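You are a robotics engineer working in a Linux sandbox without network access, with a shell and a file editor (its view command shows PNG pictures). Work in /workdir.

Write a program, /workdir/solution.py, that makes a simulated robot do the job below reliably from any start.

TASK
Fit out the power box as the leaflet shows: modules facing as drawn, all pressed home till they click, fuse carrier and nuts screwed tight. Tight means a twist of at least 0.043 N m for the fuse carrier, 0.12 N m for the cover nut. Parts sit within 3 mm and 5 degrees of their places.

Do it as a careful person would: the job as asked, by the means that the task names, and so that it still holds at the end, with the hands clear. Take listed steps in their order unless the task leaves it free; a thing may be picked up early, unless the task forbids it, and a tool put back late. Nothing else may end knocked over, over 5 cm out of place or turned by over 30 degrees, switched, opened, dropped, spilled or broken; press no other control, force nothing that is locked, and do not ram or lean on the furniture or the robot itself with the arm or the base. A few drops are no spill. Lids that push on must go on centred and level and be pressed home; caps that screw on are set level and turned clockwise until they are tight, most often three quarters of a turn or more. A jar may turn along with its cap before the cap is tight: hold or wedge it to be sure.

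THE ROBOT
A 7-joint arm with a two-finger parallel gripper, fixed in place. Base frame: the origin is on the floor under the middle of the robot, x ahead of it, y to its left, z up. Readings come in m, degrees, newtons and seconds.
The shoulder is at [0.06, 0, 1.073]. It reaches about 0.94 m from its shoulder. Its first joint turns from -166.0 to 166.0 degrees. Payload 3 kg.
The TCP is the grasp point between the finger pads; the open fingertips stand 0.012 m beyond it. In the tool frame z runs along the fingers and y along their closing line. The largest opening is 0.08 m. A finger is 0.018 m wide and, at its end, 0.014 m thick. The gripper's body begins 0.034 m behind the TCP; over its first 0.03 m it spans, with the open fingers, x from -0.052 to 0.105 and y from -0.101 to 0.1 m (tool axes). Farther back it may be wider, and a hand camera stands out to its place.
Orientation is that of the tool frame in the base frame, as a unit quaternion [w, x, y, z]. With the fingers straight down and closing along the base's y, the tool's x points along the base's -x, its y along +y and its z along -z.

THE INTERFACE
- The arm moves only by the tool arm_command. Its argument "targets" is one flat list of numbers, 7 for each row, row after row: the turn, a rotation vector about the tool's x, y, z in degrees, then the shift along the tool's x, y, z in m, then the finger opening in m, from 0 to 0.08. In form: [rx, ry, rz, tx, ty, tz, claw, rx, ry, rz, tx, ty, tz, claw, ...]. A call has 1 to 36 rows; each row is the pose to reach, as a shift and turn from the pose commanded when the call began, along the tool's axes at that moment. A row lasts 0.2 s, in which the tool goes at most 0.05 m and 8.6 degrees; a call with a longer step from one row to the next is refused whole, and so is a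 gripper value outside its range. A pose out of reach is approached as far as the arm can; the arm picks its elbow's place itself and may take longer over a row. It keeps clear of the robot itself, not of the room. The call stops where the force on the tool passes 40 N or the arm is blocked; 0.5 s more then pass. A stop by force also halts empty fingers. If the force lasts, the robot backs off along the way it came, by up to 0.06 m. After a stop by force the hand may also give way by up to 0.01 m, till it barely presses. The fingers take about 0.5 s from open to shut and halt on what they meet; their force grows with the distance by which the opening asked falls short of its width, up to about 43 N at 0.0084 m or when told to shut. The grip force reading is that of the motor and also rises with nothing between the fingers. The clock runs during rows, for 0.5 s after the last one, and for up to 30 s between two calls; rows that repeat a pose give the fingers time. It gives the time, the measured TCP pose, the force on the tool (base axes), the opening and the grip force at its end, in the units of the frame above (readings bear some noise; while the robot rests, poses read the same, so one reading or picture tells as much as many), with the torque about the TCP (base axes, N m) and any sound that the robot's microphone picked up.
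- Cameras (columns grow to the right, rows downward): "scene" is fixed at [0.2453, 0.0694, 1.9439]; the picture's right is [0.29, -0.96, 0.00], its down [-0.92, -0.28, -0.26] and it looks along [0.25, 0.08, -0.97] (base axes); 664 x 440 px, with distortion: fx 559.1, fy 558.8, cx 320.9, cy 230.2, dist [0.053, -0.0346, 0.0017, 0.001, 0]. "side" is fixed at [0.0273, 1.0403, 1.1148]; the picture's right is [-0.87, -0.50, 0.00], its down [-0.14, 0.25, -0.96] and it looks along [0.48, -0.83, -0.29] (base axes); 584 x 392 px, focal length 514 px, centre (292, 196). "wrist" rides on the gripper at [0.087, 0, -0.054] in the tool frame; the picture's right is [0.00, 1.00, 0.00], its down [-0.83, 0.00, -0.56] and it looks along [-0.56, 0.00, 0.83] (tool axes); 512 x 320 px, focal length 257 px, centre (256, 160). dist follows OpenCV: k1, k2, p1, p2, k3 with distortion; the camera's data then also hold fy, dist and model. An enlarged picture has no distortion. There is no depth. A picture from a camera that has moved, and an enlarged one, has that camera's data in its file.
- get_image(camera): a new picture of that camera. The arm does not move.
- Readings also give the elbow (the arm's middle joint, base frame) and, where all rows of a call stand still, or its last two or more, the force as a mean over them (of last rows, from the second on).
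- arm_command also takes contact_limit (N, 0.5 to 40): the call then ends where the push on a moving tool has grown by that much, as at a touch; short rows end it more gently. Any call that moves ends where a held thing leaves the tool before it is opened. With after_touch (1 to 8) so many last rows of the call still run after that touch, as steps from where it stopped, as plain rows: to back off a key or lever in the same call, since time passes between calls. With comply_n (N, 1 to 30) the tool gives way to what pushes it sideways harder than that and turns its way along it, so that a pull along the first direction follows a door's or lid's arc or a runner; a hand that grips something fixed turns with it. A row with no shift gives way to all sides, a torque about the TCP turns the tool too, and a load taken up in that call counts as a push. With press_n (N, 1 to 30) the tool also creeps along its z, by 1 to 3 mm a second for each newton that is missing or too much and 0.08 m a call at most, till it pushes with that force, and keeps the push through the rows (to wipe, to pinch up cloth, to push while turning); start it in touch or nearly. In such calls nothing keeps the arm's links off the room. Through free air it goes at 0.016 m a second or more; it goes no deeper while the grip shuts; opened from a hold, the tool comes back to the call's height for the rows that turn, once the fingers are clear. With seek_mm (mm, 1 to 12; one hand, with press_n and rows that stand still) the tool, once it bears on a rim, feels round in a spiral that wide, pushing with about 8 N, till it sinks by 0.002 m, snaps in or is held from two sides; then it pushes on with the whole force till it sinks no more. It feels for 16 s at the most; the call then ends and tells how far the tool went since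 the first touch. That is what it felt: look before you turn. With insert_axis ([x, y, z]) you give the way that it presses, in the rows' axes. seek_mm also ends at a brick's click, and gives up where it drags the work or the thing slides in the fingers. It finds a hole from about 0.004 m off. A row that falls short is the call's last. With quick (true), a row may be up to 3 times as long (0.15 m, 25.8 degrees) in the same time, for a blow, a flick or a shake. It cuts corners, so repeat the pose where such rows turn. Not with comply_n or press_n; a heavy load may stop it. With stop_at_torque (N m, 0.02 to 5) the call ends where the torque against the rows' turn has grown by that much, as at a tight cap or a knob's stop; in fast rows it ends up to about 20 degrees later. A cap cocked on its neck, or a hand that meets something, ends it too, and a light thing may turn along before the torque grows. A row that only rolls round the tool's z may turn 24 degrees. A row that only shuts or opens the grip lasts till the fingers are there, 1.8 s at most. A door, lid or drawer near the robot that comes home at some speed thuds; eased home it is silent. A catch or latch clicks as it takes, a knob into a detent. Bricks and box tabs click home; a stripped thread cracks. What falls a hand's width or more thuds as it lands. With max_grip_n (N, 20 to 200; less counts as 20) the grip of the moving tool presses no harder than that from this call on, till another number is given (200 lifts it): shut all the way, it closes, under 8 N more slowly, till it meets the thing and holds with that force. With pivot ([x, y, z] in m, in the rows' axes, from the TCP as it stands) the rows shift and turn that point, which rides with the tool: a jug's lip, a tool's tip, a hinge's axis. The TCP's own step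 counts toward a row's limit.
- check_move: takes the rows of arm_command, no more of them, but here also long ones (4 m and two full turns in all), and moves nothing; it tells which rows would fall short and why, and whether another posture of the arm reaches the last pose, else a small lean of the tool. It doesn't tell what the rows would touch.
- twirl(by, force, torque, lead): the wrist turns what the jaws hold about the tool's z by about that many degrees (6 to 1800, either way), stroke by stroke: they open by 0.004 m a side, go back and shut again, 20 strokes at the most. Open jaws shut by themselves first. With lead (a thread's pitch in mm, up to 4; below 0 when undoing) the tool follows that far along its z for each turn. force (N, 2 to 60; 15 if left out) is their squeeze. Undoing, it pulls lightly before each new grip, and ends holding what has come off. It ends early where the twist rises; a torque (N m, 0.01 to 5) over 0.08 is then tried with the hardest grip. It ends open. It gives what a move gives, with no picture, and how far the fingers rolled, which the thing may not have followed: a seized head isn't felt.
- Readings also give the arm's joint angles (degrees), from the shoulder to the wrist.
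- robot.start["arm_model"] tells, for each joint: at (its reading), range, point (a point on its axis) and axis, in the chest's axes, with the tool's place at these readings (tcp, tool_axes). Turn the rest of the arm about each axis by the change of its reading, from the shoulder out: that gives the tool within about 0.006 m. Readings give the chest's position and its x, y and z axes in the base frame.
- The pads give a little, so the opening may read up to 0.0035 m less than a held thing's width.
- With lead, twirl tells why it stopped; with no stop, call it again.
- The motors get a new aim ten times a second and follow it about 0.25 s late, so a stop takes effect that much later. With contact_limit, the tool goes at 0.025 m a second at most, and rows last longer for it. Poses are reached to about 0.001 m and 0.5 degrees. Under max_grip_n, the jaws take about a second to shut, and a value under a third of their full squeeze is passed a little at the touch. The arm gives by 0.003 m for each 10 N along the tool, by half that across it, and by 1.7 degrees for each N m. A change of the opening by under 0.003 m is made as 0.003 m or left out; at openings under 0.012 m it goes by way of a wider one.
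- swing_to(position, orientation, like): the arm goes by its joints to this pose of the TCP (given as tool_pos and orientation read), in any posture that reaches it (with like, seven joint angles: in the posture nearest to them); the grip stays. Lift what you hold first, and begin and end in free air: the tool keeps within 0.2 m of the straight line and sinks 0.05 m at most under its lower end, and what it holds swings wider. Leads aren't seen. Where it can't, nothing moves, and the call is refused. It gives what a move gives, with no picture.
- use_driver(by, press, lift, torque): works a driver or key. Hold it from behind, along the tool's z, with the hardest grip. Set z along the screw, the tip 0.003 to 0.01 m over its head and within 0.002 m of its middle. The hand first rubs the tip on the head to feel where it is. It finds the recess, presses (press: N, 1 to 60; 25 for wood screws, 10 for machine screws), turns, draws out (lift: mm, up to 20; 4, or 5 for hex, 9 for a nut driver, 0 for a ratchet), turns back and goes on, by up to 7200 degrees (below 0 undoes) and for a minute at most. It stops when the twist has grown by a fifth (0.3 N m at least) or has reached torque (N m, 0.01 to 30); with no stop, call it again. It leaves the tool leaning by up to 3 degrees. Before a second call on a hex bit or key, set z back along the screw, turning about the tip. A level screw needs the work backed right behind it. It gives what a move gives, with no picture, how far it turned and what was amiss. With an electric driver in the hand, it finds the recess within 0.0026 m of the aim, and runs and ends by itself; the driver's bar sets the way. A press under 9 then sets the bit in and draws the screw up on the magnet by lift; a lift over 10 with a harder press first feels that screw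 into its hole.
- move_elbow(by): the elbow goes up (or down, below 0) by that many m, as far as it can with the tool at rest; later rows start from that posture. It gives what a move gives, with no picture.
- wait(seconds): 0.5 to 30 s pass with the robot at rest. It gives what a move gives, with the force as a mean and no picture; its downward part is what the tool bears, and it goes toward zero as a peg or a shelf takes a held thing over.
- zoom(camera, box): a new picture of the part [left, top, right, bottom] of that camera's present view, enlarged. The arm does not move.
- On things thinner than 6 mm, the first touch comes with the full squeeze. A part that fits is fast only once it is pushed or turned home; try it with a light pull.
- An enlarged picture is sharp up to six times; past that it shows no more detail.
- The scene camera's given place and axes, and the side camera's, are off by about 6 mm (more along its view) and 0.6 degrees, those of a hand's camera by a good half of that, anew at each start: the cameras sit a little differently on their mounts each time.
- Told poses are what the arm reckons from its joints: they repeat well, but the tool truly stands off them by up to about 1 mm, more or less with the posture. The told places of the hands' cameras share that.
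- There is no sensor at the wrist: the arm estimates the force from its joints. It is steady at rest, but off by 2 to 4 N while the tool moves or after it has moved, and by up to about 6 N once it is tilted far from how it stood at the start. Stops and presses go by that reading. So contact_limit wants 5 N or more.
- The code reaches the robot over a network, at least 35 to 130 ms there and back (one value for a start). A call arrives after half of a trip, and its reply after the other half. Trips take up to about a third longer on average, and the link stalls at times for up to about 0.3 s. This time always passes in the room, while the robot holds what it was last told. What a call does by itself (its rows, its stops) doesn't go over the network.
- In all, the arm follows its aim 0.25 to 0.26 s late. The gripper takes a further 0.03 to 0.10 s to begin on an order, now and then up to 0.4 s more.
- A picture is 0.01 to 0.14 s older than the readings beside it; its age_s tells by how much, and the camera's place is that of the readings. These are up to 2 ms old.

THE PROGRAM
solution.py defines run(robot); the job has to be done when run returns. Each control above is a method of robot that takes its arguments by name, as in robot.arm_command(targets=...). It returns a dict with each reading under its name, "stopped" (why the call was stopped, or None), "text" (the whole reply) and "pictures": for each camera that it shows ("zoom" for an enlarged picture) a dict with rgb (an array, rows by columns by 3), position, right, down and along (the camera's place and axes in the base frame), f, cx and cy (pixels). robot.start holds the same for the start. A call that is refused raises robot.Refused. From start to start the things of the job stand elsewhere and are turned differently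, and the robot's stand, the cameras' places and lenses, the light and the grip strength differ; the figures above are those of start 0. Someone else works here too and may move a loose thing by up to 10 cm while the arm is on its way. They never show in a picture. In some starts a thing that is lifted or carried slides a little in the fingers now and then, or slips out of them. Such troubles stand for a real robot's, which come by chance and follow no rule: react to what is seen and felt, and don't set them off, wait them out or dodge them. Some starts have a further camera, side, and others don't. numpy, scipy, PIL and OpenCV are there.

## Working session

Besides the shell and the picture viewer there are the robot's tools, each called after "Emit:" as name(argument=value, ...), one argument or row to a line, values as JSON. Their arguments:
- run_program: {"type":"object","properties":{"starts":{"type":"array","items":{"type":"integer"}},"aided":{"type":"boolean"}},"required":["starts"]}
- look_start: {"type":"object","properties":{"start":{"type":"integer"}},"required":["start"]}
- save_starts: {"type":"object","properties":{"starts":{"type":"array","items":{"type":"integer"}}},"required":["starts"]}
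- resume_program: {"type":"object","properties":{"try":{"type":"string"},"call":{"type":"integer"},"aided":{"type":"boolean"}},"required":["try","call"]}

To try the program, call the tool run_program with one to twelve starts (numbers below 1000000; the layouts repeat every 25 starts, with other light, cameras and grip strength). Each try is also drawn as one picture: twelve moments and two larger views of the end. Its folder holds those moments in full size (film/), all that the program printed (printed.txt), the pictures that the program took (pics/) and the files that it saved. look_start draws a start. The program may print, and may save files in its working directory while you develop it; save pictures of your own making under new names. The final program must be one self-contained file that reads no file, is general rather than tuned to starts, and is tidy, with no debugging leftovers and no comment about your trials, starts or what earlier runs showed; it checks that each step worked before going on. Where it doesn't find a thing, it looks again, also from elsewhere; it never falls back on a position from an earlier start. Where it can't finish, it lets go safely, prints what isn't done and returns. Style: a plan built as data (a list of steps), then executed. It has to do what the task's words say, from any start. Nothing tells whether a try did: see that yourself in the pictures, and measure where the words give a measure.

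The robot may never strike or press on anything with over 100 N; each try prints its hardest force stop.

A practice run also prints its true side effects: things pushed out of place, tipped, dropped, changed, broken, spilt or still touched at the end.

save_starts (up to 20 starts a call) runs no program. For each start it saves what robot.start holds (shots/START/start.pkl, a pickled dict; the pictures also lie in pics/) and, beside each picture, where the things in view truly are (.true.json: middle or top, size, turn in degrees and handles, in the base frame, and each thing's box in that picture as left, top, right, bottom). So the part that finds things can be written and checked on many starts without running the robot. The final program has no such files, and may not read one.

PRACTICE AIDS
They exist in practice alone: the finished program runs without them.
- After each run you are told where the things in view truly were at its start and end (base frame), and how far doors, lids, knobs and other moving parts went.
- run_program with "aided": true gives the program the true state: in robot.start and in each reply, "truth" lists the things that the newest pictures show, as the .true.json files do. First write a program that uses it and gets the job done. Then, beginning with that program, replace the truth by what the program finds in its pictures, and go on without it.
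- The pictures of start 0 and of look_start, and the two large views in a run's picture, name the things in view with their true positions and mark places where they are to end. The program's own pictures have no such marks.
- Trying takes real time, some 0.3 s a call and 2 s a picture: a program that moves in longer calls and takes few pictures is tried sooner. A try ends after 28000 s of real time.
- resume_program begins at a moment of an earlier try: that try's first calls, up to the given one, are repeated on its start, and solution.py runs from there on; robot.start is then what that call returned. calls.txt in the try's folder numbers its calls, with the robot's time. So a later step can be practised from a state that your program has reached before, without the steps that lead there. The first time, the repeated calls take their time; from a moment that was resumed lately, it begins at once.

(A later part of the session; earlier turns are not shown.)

```bash
cd /workdir && ls && wc -l parts/*.py dev/*.py && cat mk.sh && cat parts/a_geometry.py parts/b_arm.py parts/c_shapes.py
```

```text
dev
mk.sh
parts
pics
runs
shots
solution.py
start0
v
   102 parts/a_geometry.py
    56 parts/b_arm.py
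   163 parts/c_shapes.py
   166 parts/d_vision.py
   162 parts/e_recognise.py
    97 parts/f_hand.py
   189 parts/g_bench.py
   231 parts/h_handling.py
   136 parts/i_fitting.py
     3 dev/_resume.py
    12 dev/_x.py
   147 dev/base.py
    52 dev/collect.py
    11 dev/ed.py
    28 dev/g1.py
    15 dev/h1.py
    81 dev/hooks.py
    18 dev/kin_test.py
    15 dev/lib.py
    11 dev/m1.py
    50 dev/m2.py
    21 dev/m3.py
    30 dev/m4.py
    34 dev/m5.py
    32 dev/m6.py
    14 dev/mont.py
     2 dev/px.py
    26 dev/r1.py
    19 dev/r2.py
    20 dev/r3.py
    19 dev/r4.py
     5 dev/res.py
     9 dev/s1.py
    26 dev/t1.py
    28 dev/t2.py
    18 dev/t3.py
     6 dev/t4.py
    10 dev/t5.py
    37 dev/tools.py
   122 dev/vis.py
  2223 total
#!/bin/bash
# mk.sh [extra files...]: development build
cd /workdir; cat parts/*.py dev/hooks.py "$@" > solution.py; python -c "compile(open('solution.py').read(),'s','exec')"
"""Fits out the power box: finds the parts with the wrist camera, stands them up and mounts them in the leaflet's order.

Poses are 4 x 4 matrices in the base frame. Lengths are in m, those of shapes in mm, angles in degrees.
"""
from copy import copy
from dataclasses import dataclass

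import cv2
import numpy as np
from numpy.linalg import inv, norm
from scipy.optimize import least_squares
from scipy.spatial.transform import Rotation


class Trouble(Exception):
    """A try at a step went wrong; the step may be tried again."""


# ---------------------------------------------------------------- geometry

def turn(axis, degrees):
    angle = np.radians(np.asarray(degrees, float))
    i, j = (axis + 1) % 3, (axis + 2) % 3
    pose = np.zeros(angle.shape + (4, 4)) + np.eye(4)
    pose[..., i, i] = pose[..., j, j] = np.cos(angle)
    pose[..., j, i], pose[..., i, j] = np.sin(angle), -np.sin(angle)
    return pose


def Rx(degrees):
    return turn(0, degrees)


def Ry(degrees):
    return turn(1, degrees)


def Rz(degrees):
    return turn(2, degrees)


def shift(*xyz):
    vector = np.stack(np.broadcast_arrays(*xyz), -1) if len(xyz) == 3 else np.asarray(xyz[0], float)
    pose = np.zeros(vector.shape[:-1] + (4, 4)) + np.eye(4)
    pose[..., :3, 3] = vector
    return pose


def up(height):
    return shift(0, 0, height)


def apply(pose, points):
    return np.asarray(points) @ pose[:3, :3].T + pose[:3, 3]


def unit(vectors):
    return vectors / (norm(vectors, axis=-1, keepdims=True) + 1e-12)


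def motion(six):
    """The pose for a shift and a rotation vector (radians)."""
    pose = shift(six[:3])
    pose[:3, :3] = Rotation.from_rotvec(six[3:]).as_matrix()
    return pose


def change(start, end):
    """The shift and rotation vector that lead from one pose to another, in the axes of the first."""
    step = inv(start) @ end
    return np.r_[step[:3, 3], Rotation.from_matrix(step[:3, :3]).as_rotvec()]


def apart(start, end):
    """The distance and the angle between two poses."""
    six = change(start, end)
    return norm(six[:3]), np.degrees(norm(six[3:]))


def heading(vector):
    return np.degrees(np.arctan2(vector[..., 1], vector[..., 0]))


def block(low, high):
    """A box between two corners (mm), as a matrix that maps the cube from -1 to 1 onto it."""
    low, high = np.array(low) / 1000, np.array(high) / 1000
    return shift((low + high) / 2) @ np.diag([*abs(high - low) / 2, 1])


def gaps(first, second):
    """How far each of some blocks is at least from each of some others (below 0 where they overlap)."""
    a, b = np.broadcast_arrays(first[:, None], second[None])
    edges = np.concatenate([a[..., :3, :3], b[..., :3, :3]], -1).swapaxes(-1, -2)
    faces = unit(edges)
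    crossed = np.cross(faces[..., :3, None, :], faces[..., None, 3:, :]).reshape(*a.shape[:2], 9, 3)
    axes = np.concatenate([faces, unit(crossed + 1e-9)], -2)
    apart = abs(axes @ (a - b)[..., :3, 3:])[..., 0]
    return (apart - abs(axes @ edges.swapaxes(-1, -2)).sum(-1)).max(-1)


DOWN = Ry(180)


# ---------------------------------------------------------------- the arm

SHOULDER = np.array([0.06, 0.0, 1.073])
LINKS = [shift(a, 0, 0) @ Rx(twist) @ shift(0, 0, d) for a, d, twist in
         [(0, 0, 0), (0, 0, -90), (0, .316, 90), (.0825, 0, 90), (-.0825, .384, -90), (0, 0, 90), (.088, 0, 90)]]
FLANGE = shift(0, 0, .207) @ Rz(135)
SIGN, ZERO = np.array([1, 1, 1, -1, 1, -1, 1]), np.array([0, 0, 0, 0, 0, 180, 45])
LIMITS = np.array([[-164, 164], [-99, 99], [-164, 164], [6, 174], [-164, 164], [-33, 179], [-209, 119]])
CAMERA = shift(.087, 0, -.054) @ Ry(-34.2) @ Rz(90)


def link_frames(joints):
    """The poses of the seven links and of the tool."""
    frames, pose = [], shift(SHOULDER)
    for link, spin in zip(LINKS, Rz(joints * SIGN + ZERO)):
        pose = pose @ link @ spin
        frames.append(pose)
    return np.array(frames + [pose @ FLANGE])


def postures(pose):
    """Joint angles that give this tool pose, one set for each usable angle of the last joint."""
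    q7 = np.arange(-160, 161, 1.5)
    wrist = pose @ inv(FLANGE) @ Rz(-q7) @ inv(LINKS[6])
    reach = np.einsum("nij,ni->nj", wrist[:, :3, :3], wrist[:, :3, 3] - SHOULDER)
    upper, fore = np.hypot(.316, .0825), np.hypot(.384, .0825)
    bend = ((reach ** 2).sum(1) - upper ** 2 - fore ** 2) / (2 * upper * fore)
    q4 = -np.arctan2(.0825, .316) - np.arctan2(.0825, .384) - np.arccos(np.clip(bend, -1, 1))
    across = .0825 * np.cos(q4) + .316 * np.sin(q4) - .0825
    along = .316 * np.cos(q4) - .0825 * np.sin(q4) + .384
    i = np.tile(np.flatnonzero((abs(bend) < 1) & (abs(reach[:, 2]) < abs(across))), 2)
    q5 = np.arcsin(reach[i, 2] / across[i])
    q5[len(i) // 2:] = np.pi - q5[len(i) // 2:]
    q6 = np.arctan2(along[i], across[i] * np.cos(q5)) - np.arctan2(reach[i, 1], reach[i, 0])
    q4, q5, q6 = np.degrees([q4[i], q5, q6])
    arm = wrist[i] @ Rz(-q6) @ Rx(-90) @ Rz(-q5) @ Rx(90) @ Rz(-q4) @ Rx(-90)
    q1, q2, q3 = heading(arm[:, :, 2]), np.degrees(np.arccos(np.clip(arm[:, 2, 2], -1, 1))), heading(arm[:, 2, :2] * [-1, 1])
    angles = np.vstack([np.c_[q1, q2, q3, q4, q5, q6, q7[i]], np.c_[q1 + 180, -q2, q3 + 180, q4, q5, q6, q7[i]]])
    middle = LIMITS.mean(1)
    joints = ((angles - ZERO) * SIGN - middle + 180) % 360 - 180 + middle
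    return joints[((joints > LIMITS[:, 0] + 4) & (joints < LIMITS[:, 1] - 4)).all(1)]


def strain(joints):
    """How awkward a posture is: joints near their limits, the elbow or the wrist turned aside."""
    share = (joints - LIMITS.mean(1)) / (np.ptp(LIMITS, axis=1) / 2)
    return (share ** 8).sum(-1) + 2 * share[..., 2] ** 2 + share[..., 4] ** 2


def posture(pose, like=None):
    """The easiest posture for a tool pose, or the one nearest to another; None if it is out of reach."""
    options = postures(pose)
    if len(options):
        return options[np.argmin(strain(options) if like is None else norm(options - like, axis=1))]


# ---------------------------------------------------------------- shapes

def rect(width, length, z, x=0, y=0):
    return np.array([[x + a * width / 2, y + b * length / 2, z] for a, b in ((-1, -1), (1, -1), (1, 1), (-1, 1))])


def disc(diameter, z, x=0, y=0, corners=24):
    angle = np.arange(corners) * 2 * np.pi / corners
    return np.c_[x + diameter / 2 * np.cos(angle), y + diameter / 2 * np.sin(angle), np.full(corners, z)]


class Solid:
    """A convex piece lofted through rings (bottom first); a single ring is a flat marking."""

    def __init__(self, paint, *rings, rounding=0.0):
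        rings = np.array(rings, float) / 1000
        ahead = np.roll(rings, -1, 1)
        self.paint, self.rounding, self.flat = paint, rounding / 1000, len(rings) == 1
        self.points = rings.reshape(-1, 3)
        ends = rings[[0, -1]]
        bottom, top = unit(np.cross(ends[:, 1] - ends[:, 0], ends[:, 2] - ends[:, 1]))
        sides = unit(np.cross(ahead[:-1] - rings[:-1], rings[1:] - rings[:-1]))
        row = np.ones((1,) + rings.shape[1:])
        bands = np.concatenate([row * (bottom if self.flat else -bottom), sides, row * top])
        around = np.stack([rings, ahead, bands[:-1], bands[1:]], 2)
        upward = np.stack([rings[:-1], rings[1:], sides, np.roll(sides, 1, 1)], 2)
        self.edges = np.concatenate([around, upward]).reshape(-1, 4, 3)     # two ends and two face normals each
        walls = unit(np.cross(ahead - rings, top)) if self.flat else sides
        self.normals = np.vstack([top, -bottom, walls.reshape(-1, 3)])
        self.offsets = (self.normals @ self.points.T).max(1) + self.rounding + 1e-5

    def distance(self, eye, rays, shrink=0.0):
        """After how many of their lengths some rays meet the piece (infinite where they miss it), and its normals there."""
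        rate = rays @ self.normals.T
        share = (self.offsets - shrink - self.normals @ eye) / np.where(abs(rate) < 1e-12, 1e-12, rate)
        enter, leave = np.where(rate < 0, share, 0), np.where(rate >= 0, share, np.inf).min(1)
        return np.where(enter.max(1) < leave, enter.max(1), np.inf), self.normals[enter.argmax(1)]

    def moved(self, pose):
        solid, turned_by = copy(self), pose[:3, :3].T
        solid.points, solid.normals = apply(pose, self.points), self.normals @ turned_by
        solid.edges = np.concatenate([apply(pose, self.edges[:, :2]), self.edges[:, 2:] @ turned_by], 1)
        solid.offsets = self.offsets + solid.normals @ pose[:3, 3]
        return solid

    def hides(self, eye, points):
        return np.zeros(len(points), bool) if self.flat else self.distance(eye, points - eye, 0.0004)[0] < 1


def slab(paint, width, length, low, high, rounding=0.0):
    size = width - 2 * rounding, length - 2 * rounding
    return Solid(paint, rect(*size, low + rounding), rect(*size, high - rounding), rounding=rounding)


def turned(paint, *profile, x=0):
    """A round piece from (diameter, height) pairs."""
    return Solid(paint, *[disc(diameter, z, x) for diameter, z in profile])


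def module(width, paint, *details):
    body = Solid("body", rect(width - 8.7, 32.3, -20), rect(width - 5.1, 35.9, -16), rect(width - 5.1, 35.9, 0))
    return [body, slab(paint, width, 45, 0, 12, rounding=1), *details]


def cap(paint, *profile):
    return [turned(paint, *profile), Solid("black", disc(6, -0.05)[::-1])]


def rocker(paint, mark):
    def sloping(ring):
        return ring + np.outer(ring[:, 1], [0, 0, 0.083])
    return [Solid(paint, rect(16.6, 35.1, 11), sloping(rect(16.6, 35.1, 13.45)), rounding=0.6),
            Solid(mark, sloping(rect(8, 3.2, 14.2, y=-13.5)))]


FACE = 12.3
BACK_ROW = [shift(x, .039, 0) for x in (-.069, -.0345, 0, .0345, .069)]
FRONT_ROW = [shift((i - 3.5) * .023, -.039, 0) for i in range(8)]
STUDS = [shift(x, 0, 0) for x in (-.108, .108)]
SLOTS = [Solid("black", rect(width, 36.2, 0.05, *place[:2, 3] * 1000))
         for place, width in zip(BACK_ROW + FRONT_ROW, [40.2, 17.2] * 2 + [40.2] + [17.2] * 8)]
BOX_TOP = [Solid("metal", rect(243.3, 163.2, 0)), *SLOTS]
BOX_HEIGHT = 0.045
TABLE = rect(1.2, 0.7, -BOX_HEIGHT, y=0.095)        # its corners, from the box that is screwed to it

SHAPES = {
    "socket": module(45, "white", *[Solid("black", disc(d, FACE, x, y)) for d, x, y in ((8.6, 0, 11), (6.3, 9.5, -9), (6.3, -9.5, -9))]),
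    "dimmer": module(45, "white", *[Solid("black", disc(1.9, FACE, *Rz(a)[:2, 0] * 18, 8)) for a in range(-30, 211, 40)],
                     turned("metal", (6, 12), (6, 19.6), (4.4, 21))),
    "switch": module(22, "white", *rocker("white", "red")),
    "main switch": module(22, "red", *rocker("red", "white")),
    "fuse": module(22, "gloss", Solid("black", disc(6.8, 12.1))),
    "blank": module(22, "grey"),
    "lamp": module(22, "green", turned("white", (6, 12), (6, 16.6), (4.4, 18))),
    "charger": module(22, "blue", *[Solid(paint, rect(w, h, z, y=y)) for y in (8.5, -8.5)
                                    for paint, w, h, z in (("black", 13, 6, FACE), ("white", 10.3, 2.3, FACE + .1))]),
    "data": module(22, "yellow", Solid("black", rect(12.9, 9.8, FACE, y=2.3)), Solid("black", rect(6, 4.4, FACE, y=-5))),
    "carrier": [turned("black", (14.8, 0), (16, 0.6), (16, 15.4), (14.8, 16)), turned("white", (4.2, -22), (6, -20.5), (6, 0))],
    "lens": cap("orange", (13.5, 0), (13.5, 7.8), (12.9, 11.3), (7, 12.5)),
    "knob": cap("grey", (23.4, 0), (23.4, 8.8), (22.3, 14.8), (12, 15.8)),
    "nut": cap("brass", (17.5, 0), (17.5, 10.6), (16.2, 13.8), (8, 14.8)),
    "cover": [slab("cream", 244, 164, 0, 8), *[Solid("gap", rect(185.2, 46.8, 8.05, y=y)) for y in (39, -39)],
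              *[Solid("black", disc(5.5, 8.05, x)) for x in (108, -108)], slab("cream", 98, 12, 8, 26)],
    "rack": [slab("wood", 230, 44, -28, 0, rounding=1), Solid("black", disc(7.5, 0.05))],
    "box": [slab("metal", 244, 164, -45, 0), *SLOTS, slab("metal", 292, 24, -45, -42), slab("metal", 278, 10, -42, -39),
            *[turned("metal", (5, 0), (5, 17), x=x) for x in (-108, 108)]],
    "leaflet": [Solid("gap", rect(420, 297, -4, y=148.5), rect(420, 297, 0, y=148.5))],
    "easel": [Solid("gap", rect(424, 190, 0, y=98), rect(424, 190, 6, y=98))],
    "finger": [Solid("gap", rect(18, 14, -6, y=7), rect(18, 14, 12, y=7)),
               Solid("gap", rect(22, 19, -34, y=17.5), rect(22, 19, -6, y=17.5))],
}
BLOCKS = {kind: np.array([block(s.points.min(0) * 1000 - s.rounding * 1000, s.points.max(0) * 1000 + s.rounding * 1000)
                          for s in solids if not s.flat]) for kind, solids in SHAPES.items()}
CORNERS = {kind: np.vstack([s.points + s.rounding * np.sign(s.points - s.points.mean(0)) for s in solids if not s.flat])
           for kind, solids in SHAPES.items()}

SQUARE = ("socket", "dimmer")
NARROW = ("blank", "switch", "main switch", "fuse", "lamp", "charger", "data")
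CAPS = ("lens", "knob", "nut")
ROUND = ("carrier", *CAPS)


@dataclass(eq=False)
class Thing:
    kind: str
    pose: np.ndarray
    likelihood: float = 0.0
    mounted: bool = False

    @property
    def solids(self):
        return SHAPES[self.kind]

    @property
    def blocks(self):
        return self.pose @ BLOCKS[self.kind]

    @property
    def corners(self):
        return apply(self.pose, CORNERS[self.kind])

    @property
    def middle(self):
        return apply(self.pose, (CORNERS[self.kind].min(0) + CORNERS[self.kind].max(0)) / 2)

    @property
    def radius(self):
        return norm(self.corners - self.middle, axis=1).max()

    @property
    def tilt(self):
        return np.degrees(np.arccos(np.clip(self.pose[2, 2], -1, 1)))


def resting(kind, turned_by):
    """A thing's pose, turned so, with its middle over the origin and its lowest point at height 0."""
    thing = Thing(kind, turned_by)
    return shift(*-thing.middle[:2], -thing.corners[:, 2].min()) @ turned_by


def fingers(tool, opening):
    return [Thing("finger", tool @ Rz(side) @ shift(0, opening / 2, 0)) for side in (0, 180)]
```

```bash
cd /workdir && cat parts/f_hand.py parts/g_bench.py
```

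```text
# ---------------------------------------------------------------- moving

ROBOT_BLOCKS = [    # which of link_frames carries it, and the block, with a margin
    (3, block((-148, -65, -65), (65, 134, 121))), (4, block((-65, -65, -275), (65, 140, 62))),
    (5, block((-56, -60, -52), (140, 90, 64))), (7, block((-48, -90, -160), (48, 90, -100))),
    (7, block((-23, -107, -128), (23, 107, -31))), (7, block((-55, -21, -85), (-25, 21, -41))),
    (7, block((25, -8, -100), (83, 8, -67))), (7, CAMERA @ block((-17, -9, -26), (17, 22, 6))),
]
ROOM_BLOCKS = np.array([    # from the box: the table, the wall, and whatever stands on the benches to both sides
    block((-1500, -255, -100), (1500, 445, -45)), block((-1500, 445, -100), (1500, 500, 1500)),
    block((660, -255, -100), (1500, 445, 75)), block((-1500, -255, -100), (-660, 445, 75)),
])


def arm_blocks(joints):
    frames = link_frames(joints)
    return np.array([frames[index] @ shape for index, shape in ROBOT_BLOCKS])


def blocks_of(things):
    return np.concatenate([thing.blocks for thing in things])


class Arm:
    """The robot's controls, in terms of poses."""

    def __init__(self, robot):
        self.robot, self.reading = robot, robot.start
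        self.opening, self.heard = robot.start["width"], ""

    @property
    def pose(self):
        pose = shift(self.reading["tool_pos"])
        pose[:3, :3] = Rotation.from_quat(np.roll(self.reading["orientation"], -1)).as_matrix()
        return pose

    @property
    def joints(self):
        return np.array(self.reading["joint angles"])

    @property
    def width(self):
        return self.reading["width"]

    @property
    def force(self):
        return np.array(self.reading["wrist_force"])

    def call(self, control, **arguments):
        self.reading = getattr(self.robot, control)(**arguments)
        self.heard += str(self.reading.get("heard") or "")
        return self.reading["stopped"]

    def move(self, pose, step=0.03, rest=0, **options):
        """Goes straight to a pose, in rows of some length, and rests for some more; tells why it was stopped, if so."""
        six = change(self.pose, pose)
        count = int(np.clip(np.ceil(max(norm(six[:3]) / step, np.degrees(norm(six[3:])) / 6)), 1, 36 - rest))
        shares = [*np.arange(1, count + 1) / count, *[1] * rest]
        rows = [[*np.degrees(six[3:]) * share, *six[:3] * share, self.opening] for share in shares]
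        return self.call("arm_command", targets=np.ravel(rows).tolist(), **options)

    def glide(self, pose, **options):
        """A move that is to meet nothing."""
        if stopped := self.move(pose, **options):
            raise Trouble(f"the hand was stopped: {stopped}")

    def grip(self, opening):
        self.opening = float(np.clip(opening, 0, 0.08))
        self.move(self.pose)

    def swing(self, joints):
        """Goes by the joints, in halves where the tool would leave the straight line by much or the robot asks for it."""
        halfway, turning = (self.joints + joints) / 2, abs(joints - self.joints).max()
        start, middle, end = self.pose, link_frames(halfway)[-1], link_frames(joints)[-1]
        if norm((middle - (start + end) / 2)[:3, 3]) < 0.12 and middle[2, 3] > min(start[2, 3], end[2, 3]) - 0.025 and turning < 150:
            try:
                stopped = self.call("swing_to", position=end[:3, 3].tolist(), like=joints.tolist(),
                                    orientation=np.roll(Rotation.from_matrix(end[:3, :3]).as_quat(), 1).tolist())
            except self.robot.Refused as refusal:
                if turning < 15:
                    raise Trouble(f"a swing was refused: {refusal}") from refusal
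            else:
                if stopped:
                    raise Trouble(f"the hand was stopped: {stopped}")
                return
        self.swing(halfway)
        self.swing(joints)

    def picture(self, middle=None, half=160):
        """The wrist camera's picture, or the part of it that reaches half so many pixels up and down from a middle."""
        if middle is None:
            return self.robot.get_image(camera="wrist")["pictures"]["wrist"]
        half = np.clip(half, 27, 160) * np.array([1.6, 1])
        middle = np.clip(middle, half, [512, 320] - half)
        return self.robot.zoom(camera="wrist", box=np.r_[middle - half, middle + half].tolist())["pictures"]["zoom"]


# ---------------------------------------------------------------- the bench and what is on it

FINDABLE = {"carrier": 350, "lens": 250, "nut": 300, "knob": 400, "cover": 12000, "rack": 12000,      # least likelihoods
            **dict.fromkeys(NARROW, 800), **dict.fromkeys(SQUARE, 1400)}


def aim(point, yaw, pitch, distance):
    """The tool pose from which the wrist camera sees a point just over its picture's middle."""
    return shift(point) @ Rz(yaw) @ DOWN @ Ry(pitch) @ shift(-apply(CAMERA, unit(np.array([0, -.175, 1])) * distance))


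def raised(pose, lift):
    """A pose higher up and nearer to the middle of the arm's reach."""
    outward = (pose[:3, 3] - SHOULDER) * [1, 1, 0]
    return shift(unit(outward) * np.clip(0.5 - norm(outward), -lift, lift)) @ up(lift) @ pose


class Bench:
    """Knows where things are, looks for them, and moves the hand among them."""

    def __init__(self, arm, kinds):
        self.arm, self.wanted = arm, list(kinds)
        self.mount, self.tint = np.eye(4), np.zeros(3)
        self.box, self.things = None, []
        self.held = None        # a Thing whose pose is in the tool frame
        self.level = np.eye(4)  # axes, in the tool frame, that were level when it was picked up

    @property
    def table(self):
        return self.box[2, 3] - BOX_HEIGHT

    def others(self, thing=None):
        return [other for other in self.things if other is not thing]

    def screens(self, thing=None):
        return self.others(thing) + fingers(self.arm.pose, self.arm.width)

    def obstacles(self, thing=None):
        return np.concatenate([self.box @ ROOM_BLOCKS, blocks_of(self.others(thing))])

    def view(self, point=None, radius=0.0):
        """The wrist camera's view, enlarged to some radius round a point if one is given."""
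        if point is None:
            return balance(View(self.arm.picture(), self.mount), self.tint)
        local = apply(inv(self.arm.pose @ CAMERA @ self.mount), point)
        picture = self.arm.picture(local[:2] / local[2] * 257 + [256, 160], radius / local[2] * 257)
        return balance(View(picture, self.mount), self.tint)

    def is_free(self, route):
        """Whether the robot and what it holds keep their distance from everything on a way through some postures."""
        obstacles = self.obstacles()
        carried = blocks_of(fingers(np.eye(4), self.arm.width) + [self.held] * bool(self.held))
        way = np.vstack([np.linspace(a, b, int(abs(b - a).max() / 3) + 2) for a, b in zip(route, route[1:])])
        room = np.array([gaps(np.concatenate([arm_blocks(q), link_frames(q)[-1] @ carried]), obstacles).min() for q in way])
        from_ends = [room[end] - 0.003 + 0.001 * abs(way - way[end]).max(1) for end in (0, -1)]
        return (room > np.minimum(np.minimum(*from_ends), 0.02)).all()

    def travel(self, pose, like=None):
        """Swings the tool to a pose in free air, as low as is safe."""
        start, goal = self.arm.joints, posture(pose, like)
        if goal is None:
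            raise Trouble("a pose is out of reach")
        routes = [[goal]]
        for lift in (0.05, 0.12, 0.2, 0.32):
            first, last = posture(raised(self.arm.pose, lift), start), posture(raised(pose, lift), goal)
            routes += [[first, goal], [last, goal], [first, last, goal]]
        for route in routes:
            if all(joints is not None for joints in route) and self.is_free([start, *route]):
                for joints in route:
                    self.arm.swing(joints)
                return
        raise Trouble("there is no free way to a pose")

    def can_travel(self, pose):
        try:
            self.travel(pose)
        except Trouble:
            return False
        return True

    def locate_box(self):
        """Looks round for the box, then measures it and the camera's mount from several sides."""
        facing = heading(self.arm.pose[:3, 3] - SHOULDER)
        for azimuth in sorted((-80, -45, 0, 45, 80), key=lambda a: abs(a - facing) + 200 * (abs(a) > 45)):
            ahead = shift(*SHOULDER[:2], 0) @ Rz(azimuth)
            self.arm.swing(posture(ahead @ shift(.38, 0, 1.2) @ DOWN @ Ry(5)))
            box, likeness = find_box(self.view(), ahead @ shift(.55, 0, .785) @ Rz(-90), 0.4, np.arange(-90, 91, 3))
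            if likeness > 0.7:
                break
        else:
            raise Trouble("the box is not to be seen")
        self.box, sightings = box, []
        self.things = [Thing("box", box, mounted=True)]
        self.things += [Thing("leaflet", box @ shift(x, 0.09, -BOX_HEIGHT) @ Rx(60)) for x in (-0.2, 0.2)]     # where it could be
        for yaw, pitch in ((0, -10), (-70, 35), (90, -5), (90, 45), (-60, 0), (0, 30), (50, 20)):
            if len(sightings) < 4 and self.can_travel(aim(box[:3, 3], heading(box[:3, 3] - SHOULDER) + yaw, pitch, 0.32)):
                view = View(self.arm.picture([256, 115], 115), self.mount)
                seen, _ = find_box(view, self.box, 0.025, np.arange(-4, 5))
                seen, quality = refine(BOX_TOP, seen, view, [.01] * 3 + [.05] * 3, (5, 4, 3, 2, 2))
                if quality > 0.5:
                    sightings.append((view.told, inv(view.pose) @ seen))
                    self.mount, self.box, error = calibrate(sightings, self.box)
        if len(sightings) < 3 or error > 0.003:
            raise Trouble("the views of the box don't agree")
        self.things[0].pose = self.box

    def lookout(self, x, y):
        """The tool pose for a wide view of the table from over a place (from the box), with its near edge at the top."""
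        outward = (apply(self.box, [x, y, 0]) - SHOULDER) * [1, 1, 0]
        eye = SHOULDER * [1, 1, 0] + unit(outward) * np.clip(norm(outward), 0.27, 0.53) + [0, 0, self.table + 0.58]
        lean = np.degrees(np.arctan2(-0.275 - apply(inv(self.box), eye)[1], 0.58)) + 32
        return shift(eye) @ Rz(heading(self.box[:, 1])) @ DOWN @ Ry(34.2 - lean) @ shift(-CAMERA[:3, 3])

    def locate_leaflet(self):
        """Also takes the table's colour, by which all other colours are judged."""
        self.travel(self.lookout(0, -0.16))
        view = self.view()
        self.tint += np.median(sample(view.tints, view.project(apply(self.box, patch([0, 0, -BOX_HEIGHT], .24, .02)))[None])[0], 0)
        self.things[1:] = find_leaflet(self.view(), self.box, self.things[:1] + fingers(self.arm.pose, self.arm.width))

    def note(self, thing):
        """Takes in a thing that was seen, if it is likely enough; of each kind only as many stay as the job has."""
        if thing.likelihood < FINDABLE[thing.kind]:
            return False
        self.things.append(thing)
        kinds = ("fuse", "blank") if thing.kind in ("fuse", "blank") else (thing.kind,)
        alike = [other for other in self.things if other.kind in kinds and not other.mounted]
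        if len(alike) > max(sum(map(self.wanted.count, kinds)), 1):
            self.things.remove(min(alike, key=lambda other: other.likelihood))
        return thing in self.things

    def scan(self, x, least):
        """Finds what lies on the part of the table round some x; least is how odd a spot has to be for a closer look."""
        wide, tried = self.view(), []
        for kind in ("cover", "rack"):
            if kind in (*self.wanted, "rack") and not any(thing.kind == kind for thing in self.things):
                thing = find_flat(kind, wide, apply(self.box, patch([x, 0, -BOX_HEIGHT], 0.27, 0.006)), self.screens())
                if self.note(thing) and kind == "rack":
                    self.scan_rack(thing)
        while len(tried) < 30:
            pixel, oddness = oddest_spot(wide, self.box, self.screens(), tried)
            if oddness < least:
                break
            tried.append(pixel)
            spot = wide.on_level(pixel, self.table + 0.015)
            if abs(apply(inv(self.box), spot)[0] - x) < 0.42:
                self.note(recognise(self.view(spot, 0.06), spot - [0, 0, 0.015], 0.026, self.wanted, self.screens()))

    def scan_rack(self, rack):
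        for x in (-0.09, -0.045, 0.045, 0.09):
            if set(CAPS) & set(self.wanted):
                spot = apply(rack.pose, [x, 0, 0])
                self.note(recognise(self.view(spot, 0.04), spot, 0.012, set(CAPS) & set(self.wanted), self.screens(), 1))

    def survey(self, aside=0.0, least=0.75):
        """Forgets the loose things and finds them anew, from three lookouts that are moved aside by so much."""
        self.arm.grip(0.08)
        known = [thing for thing in self.things if not thing.mounted]
        for x in (0.36, 0, -0.36):
            if self.can_travel(self.lookout(x + aside, abs(aside) - 0.16)):
                self.things = [thing for thing in self.things if thing not in known]
                self.scan(x + aside, least)

    def loose(self, kind):
        """The loose part of a kind that is nearest to the robot; looks again, also from elsewhere, if none is known."""
        alike = ("fuse", "blank") if kind in ("fuse", "blank") else (kind,)
        for search_again in ((0.0, 0.75), (0.12, 0.5), (-0.12, 0.35), None):
            parts = [thing for thing in self.things if thing.kind in alike and not thing.mounted]
            parts = [thing for thing in parts if thing.kind == kind or thing.tilt > 20]
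            if parts:
                return min(parts, key=lambda thing: (thing.kind != kind, norm(thing.middle - SHOULDER)))
            if search_again:
                self.survey(*search_again)
        raise Trouble(f"the {kind} is not to be found")

    def observe(self, part):
        """Looks closely at a loose part; gives it as it lies now, or None, forgetting it, if it isn't there."""
        view, others = self.view(part.middle, part.radius + 0.022), self.screens(part)
        spot = np.r_[part.middle[:2], part.corners[:, 2].min()]
        if part.kind == "cover":
            seen = likeliest([Thing("cover", fit(part.solids, part.pose, view, others, (.004, .004, .001, .002, .002, .03), (6, 4, 2, 0)))], view, others)
        else:
            kinds = next(family for family, _ in FAMILIES if part.kind in family)
            on_rack = part.kind in CAPS and part.tilt < 10 and spot[2] > self.table + 0.02
            seen = recognise(view, spot, 0.014, set(kinds) & set(self.wanted), others, 1 if on_rack else None)
        self.things.remove(part)
        return seen if self.note(seen) else None
```

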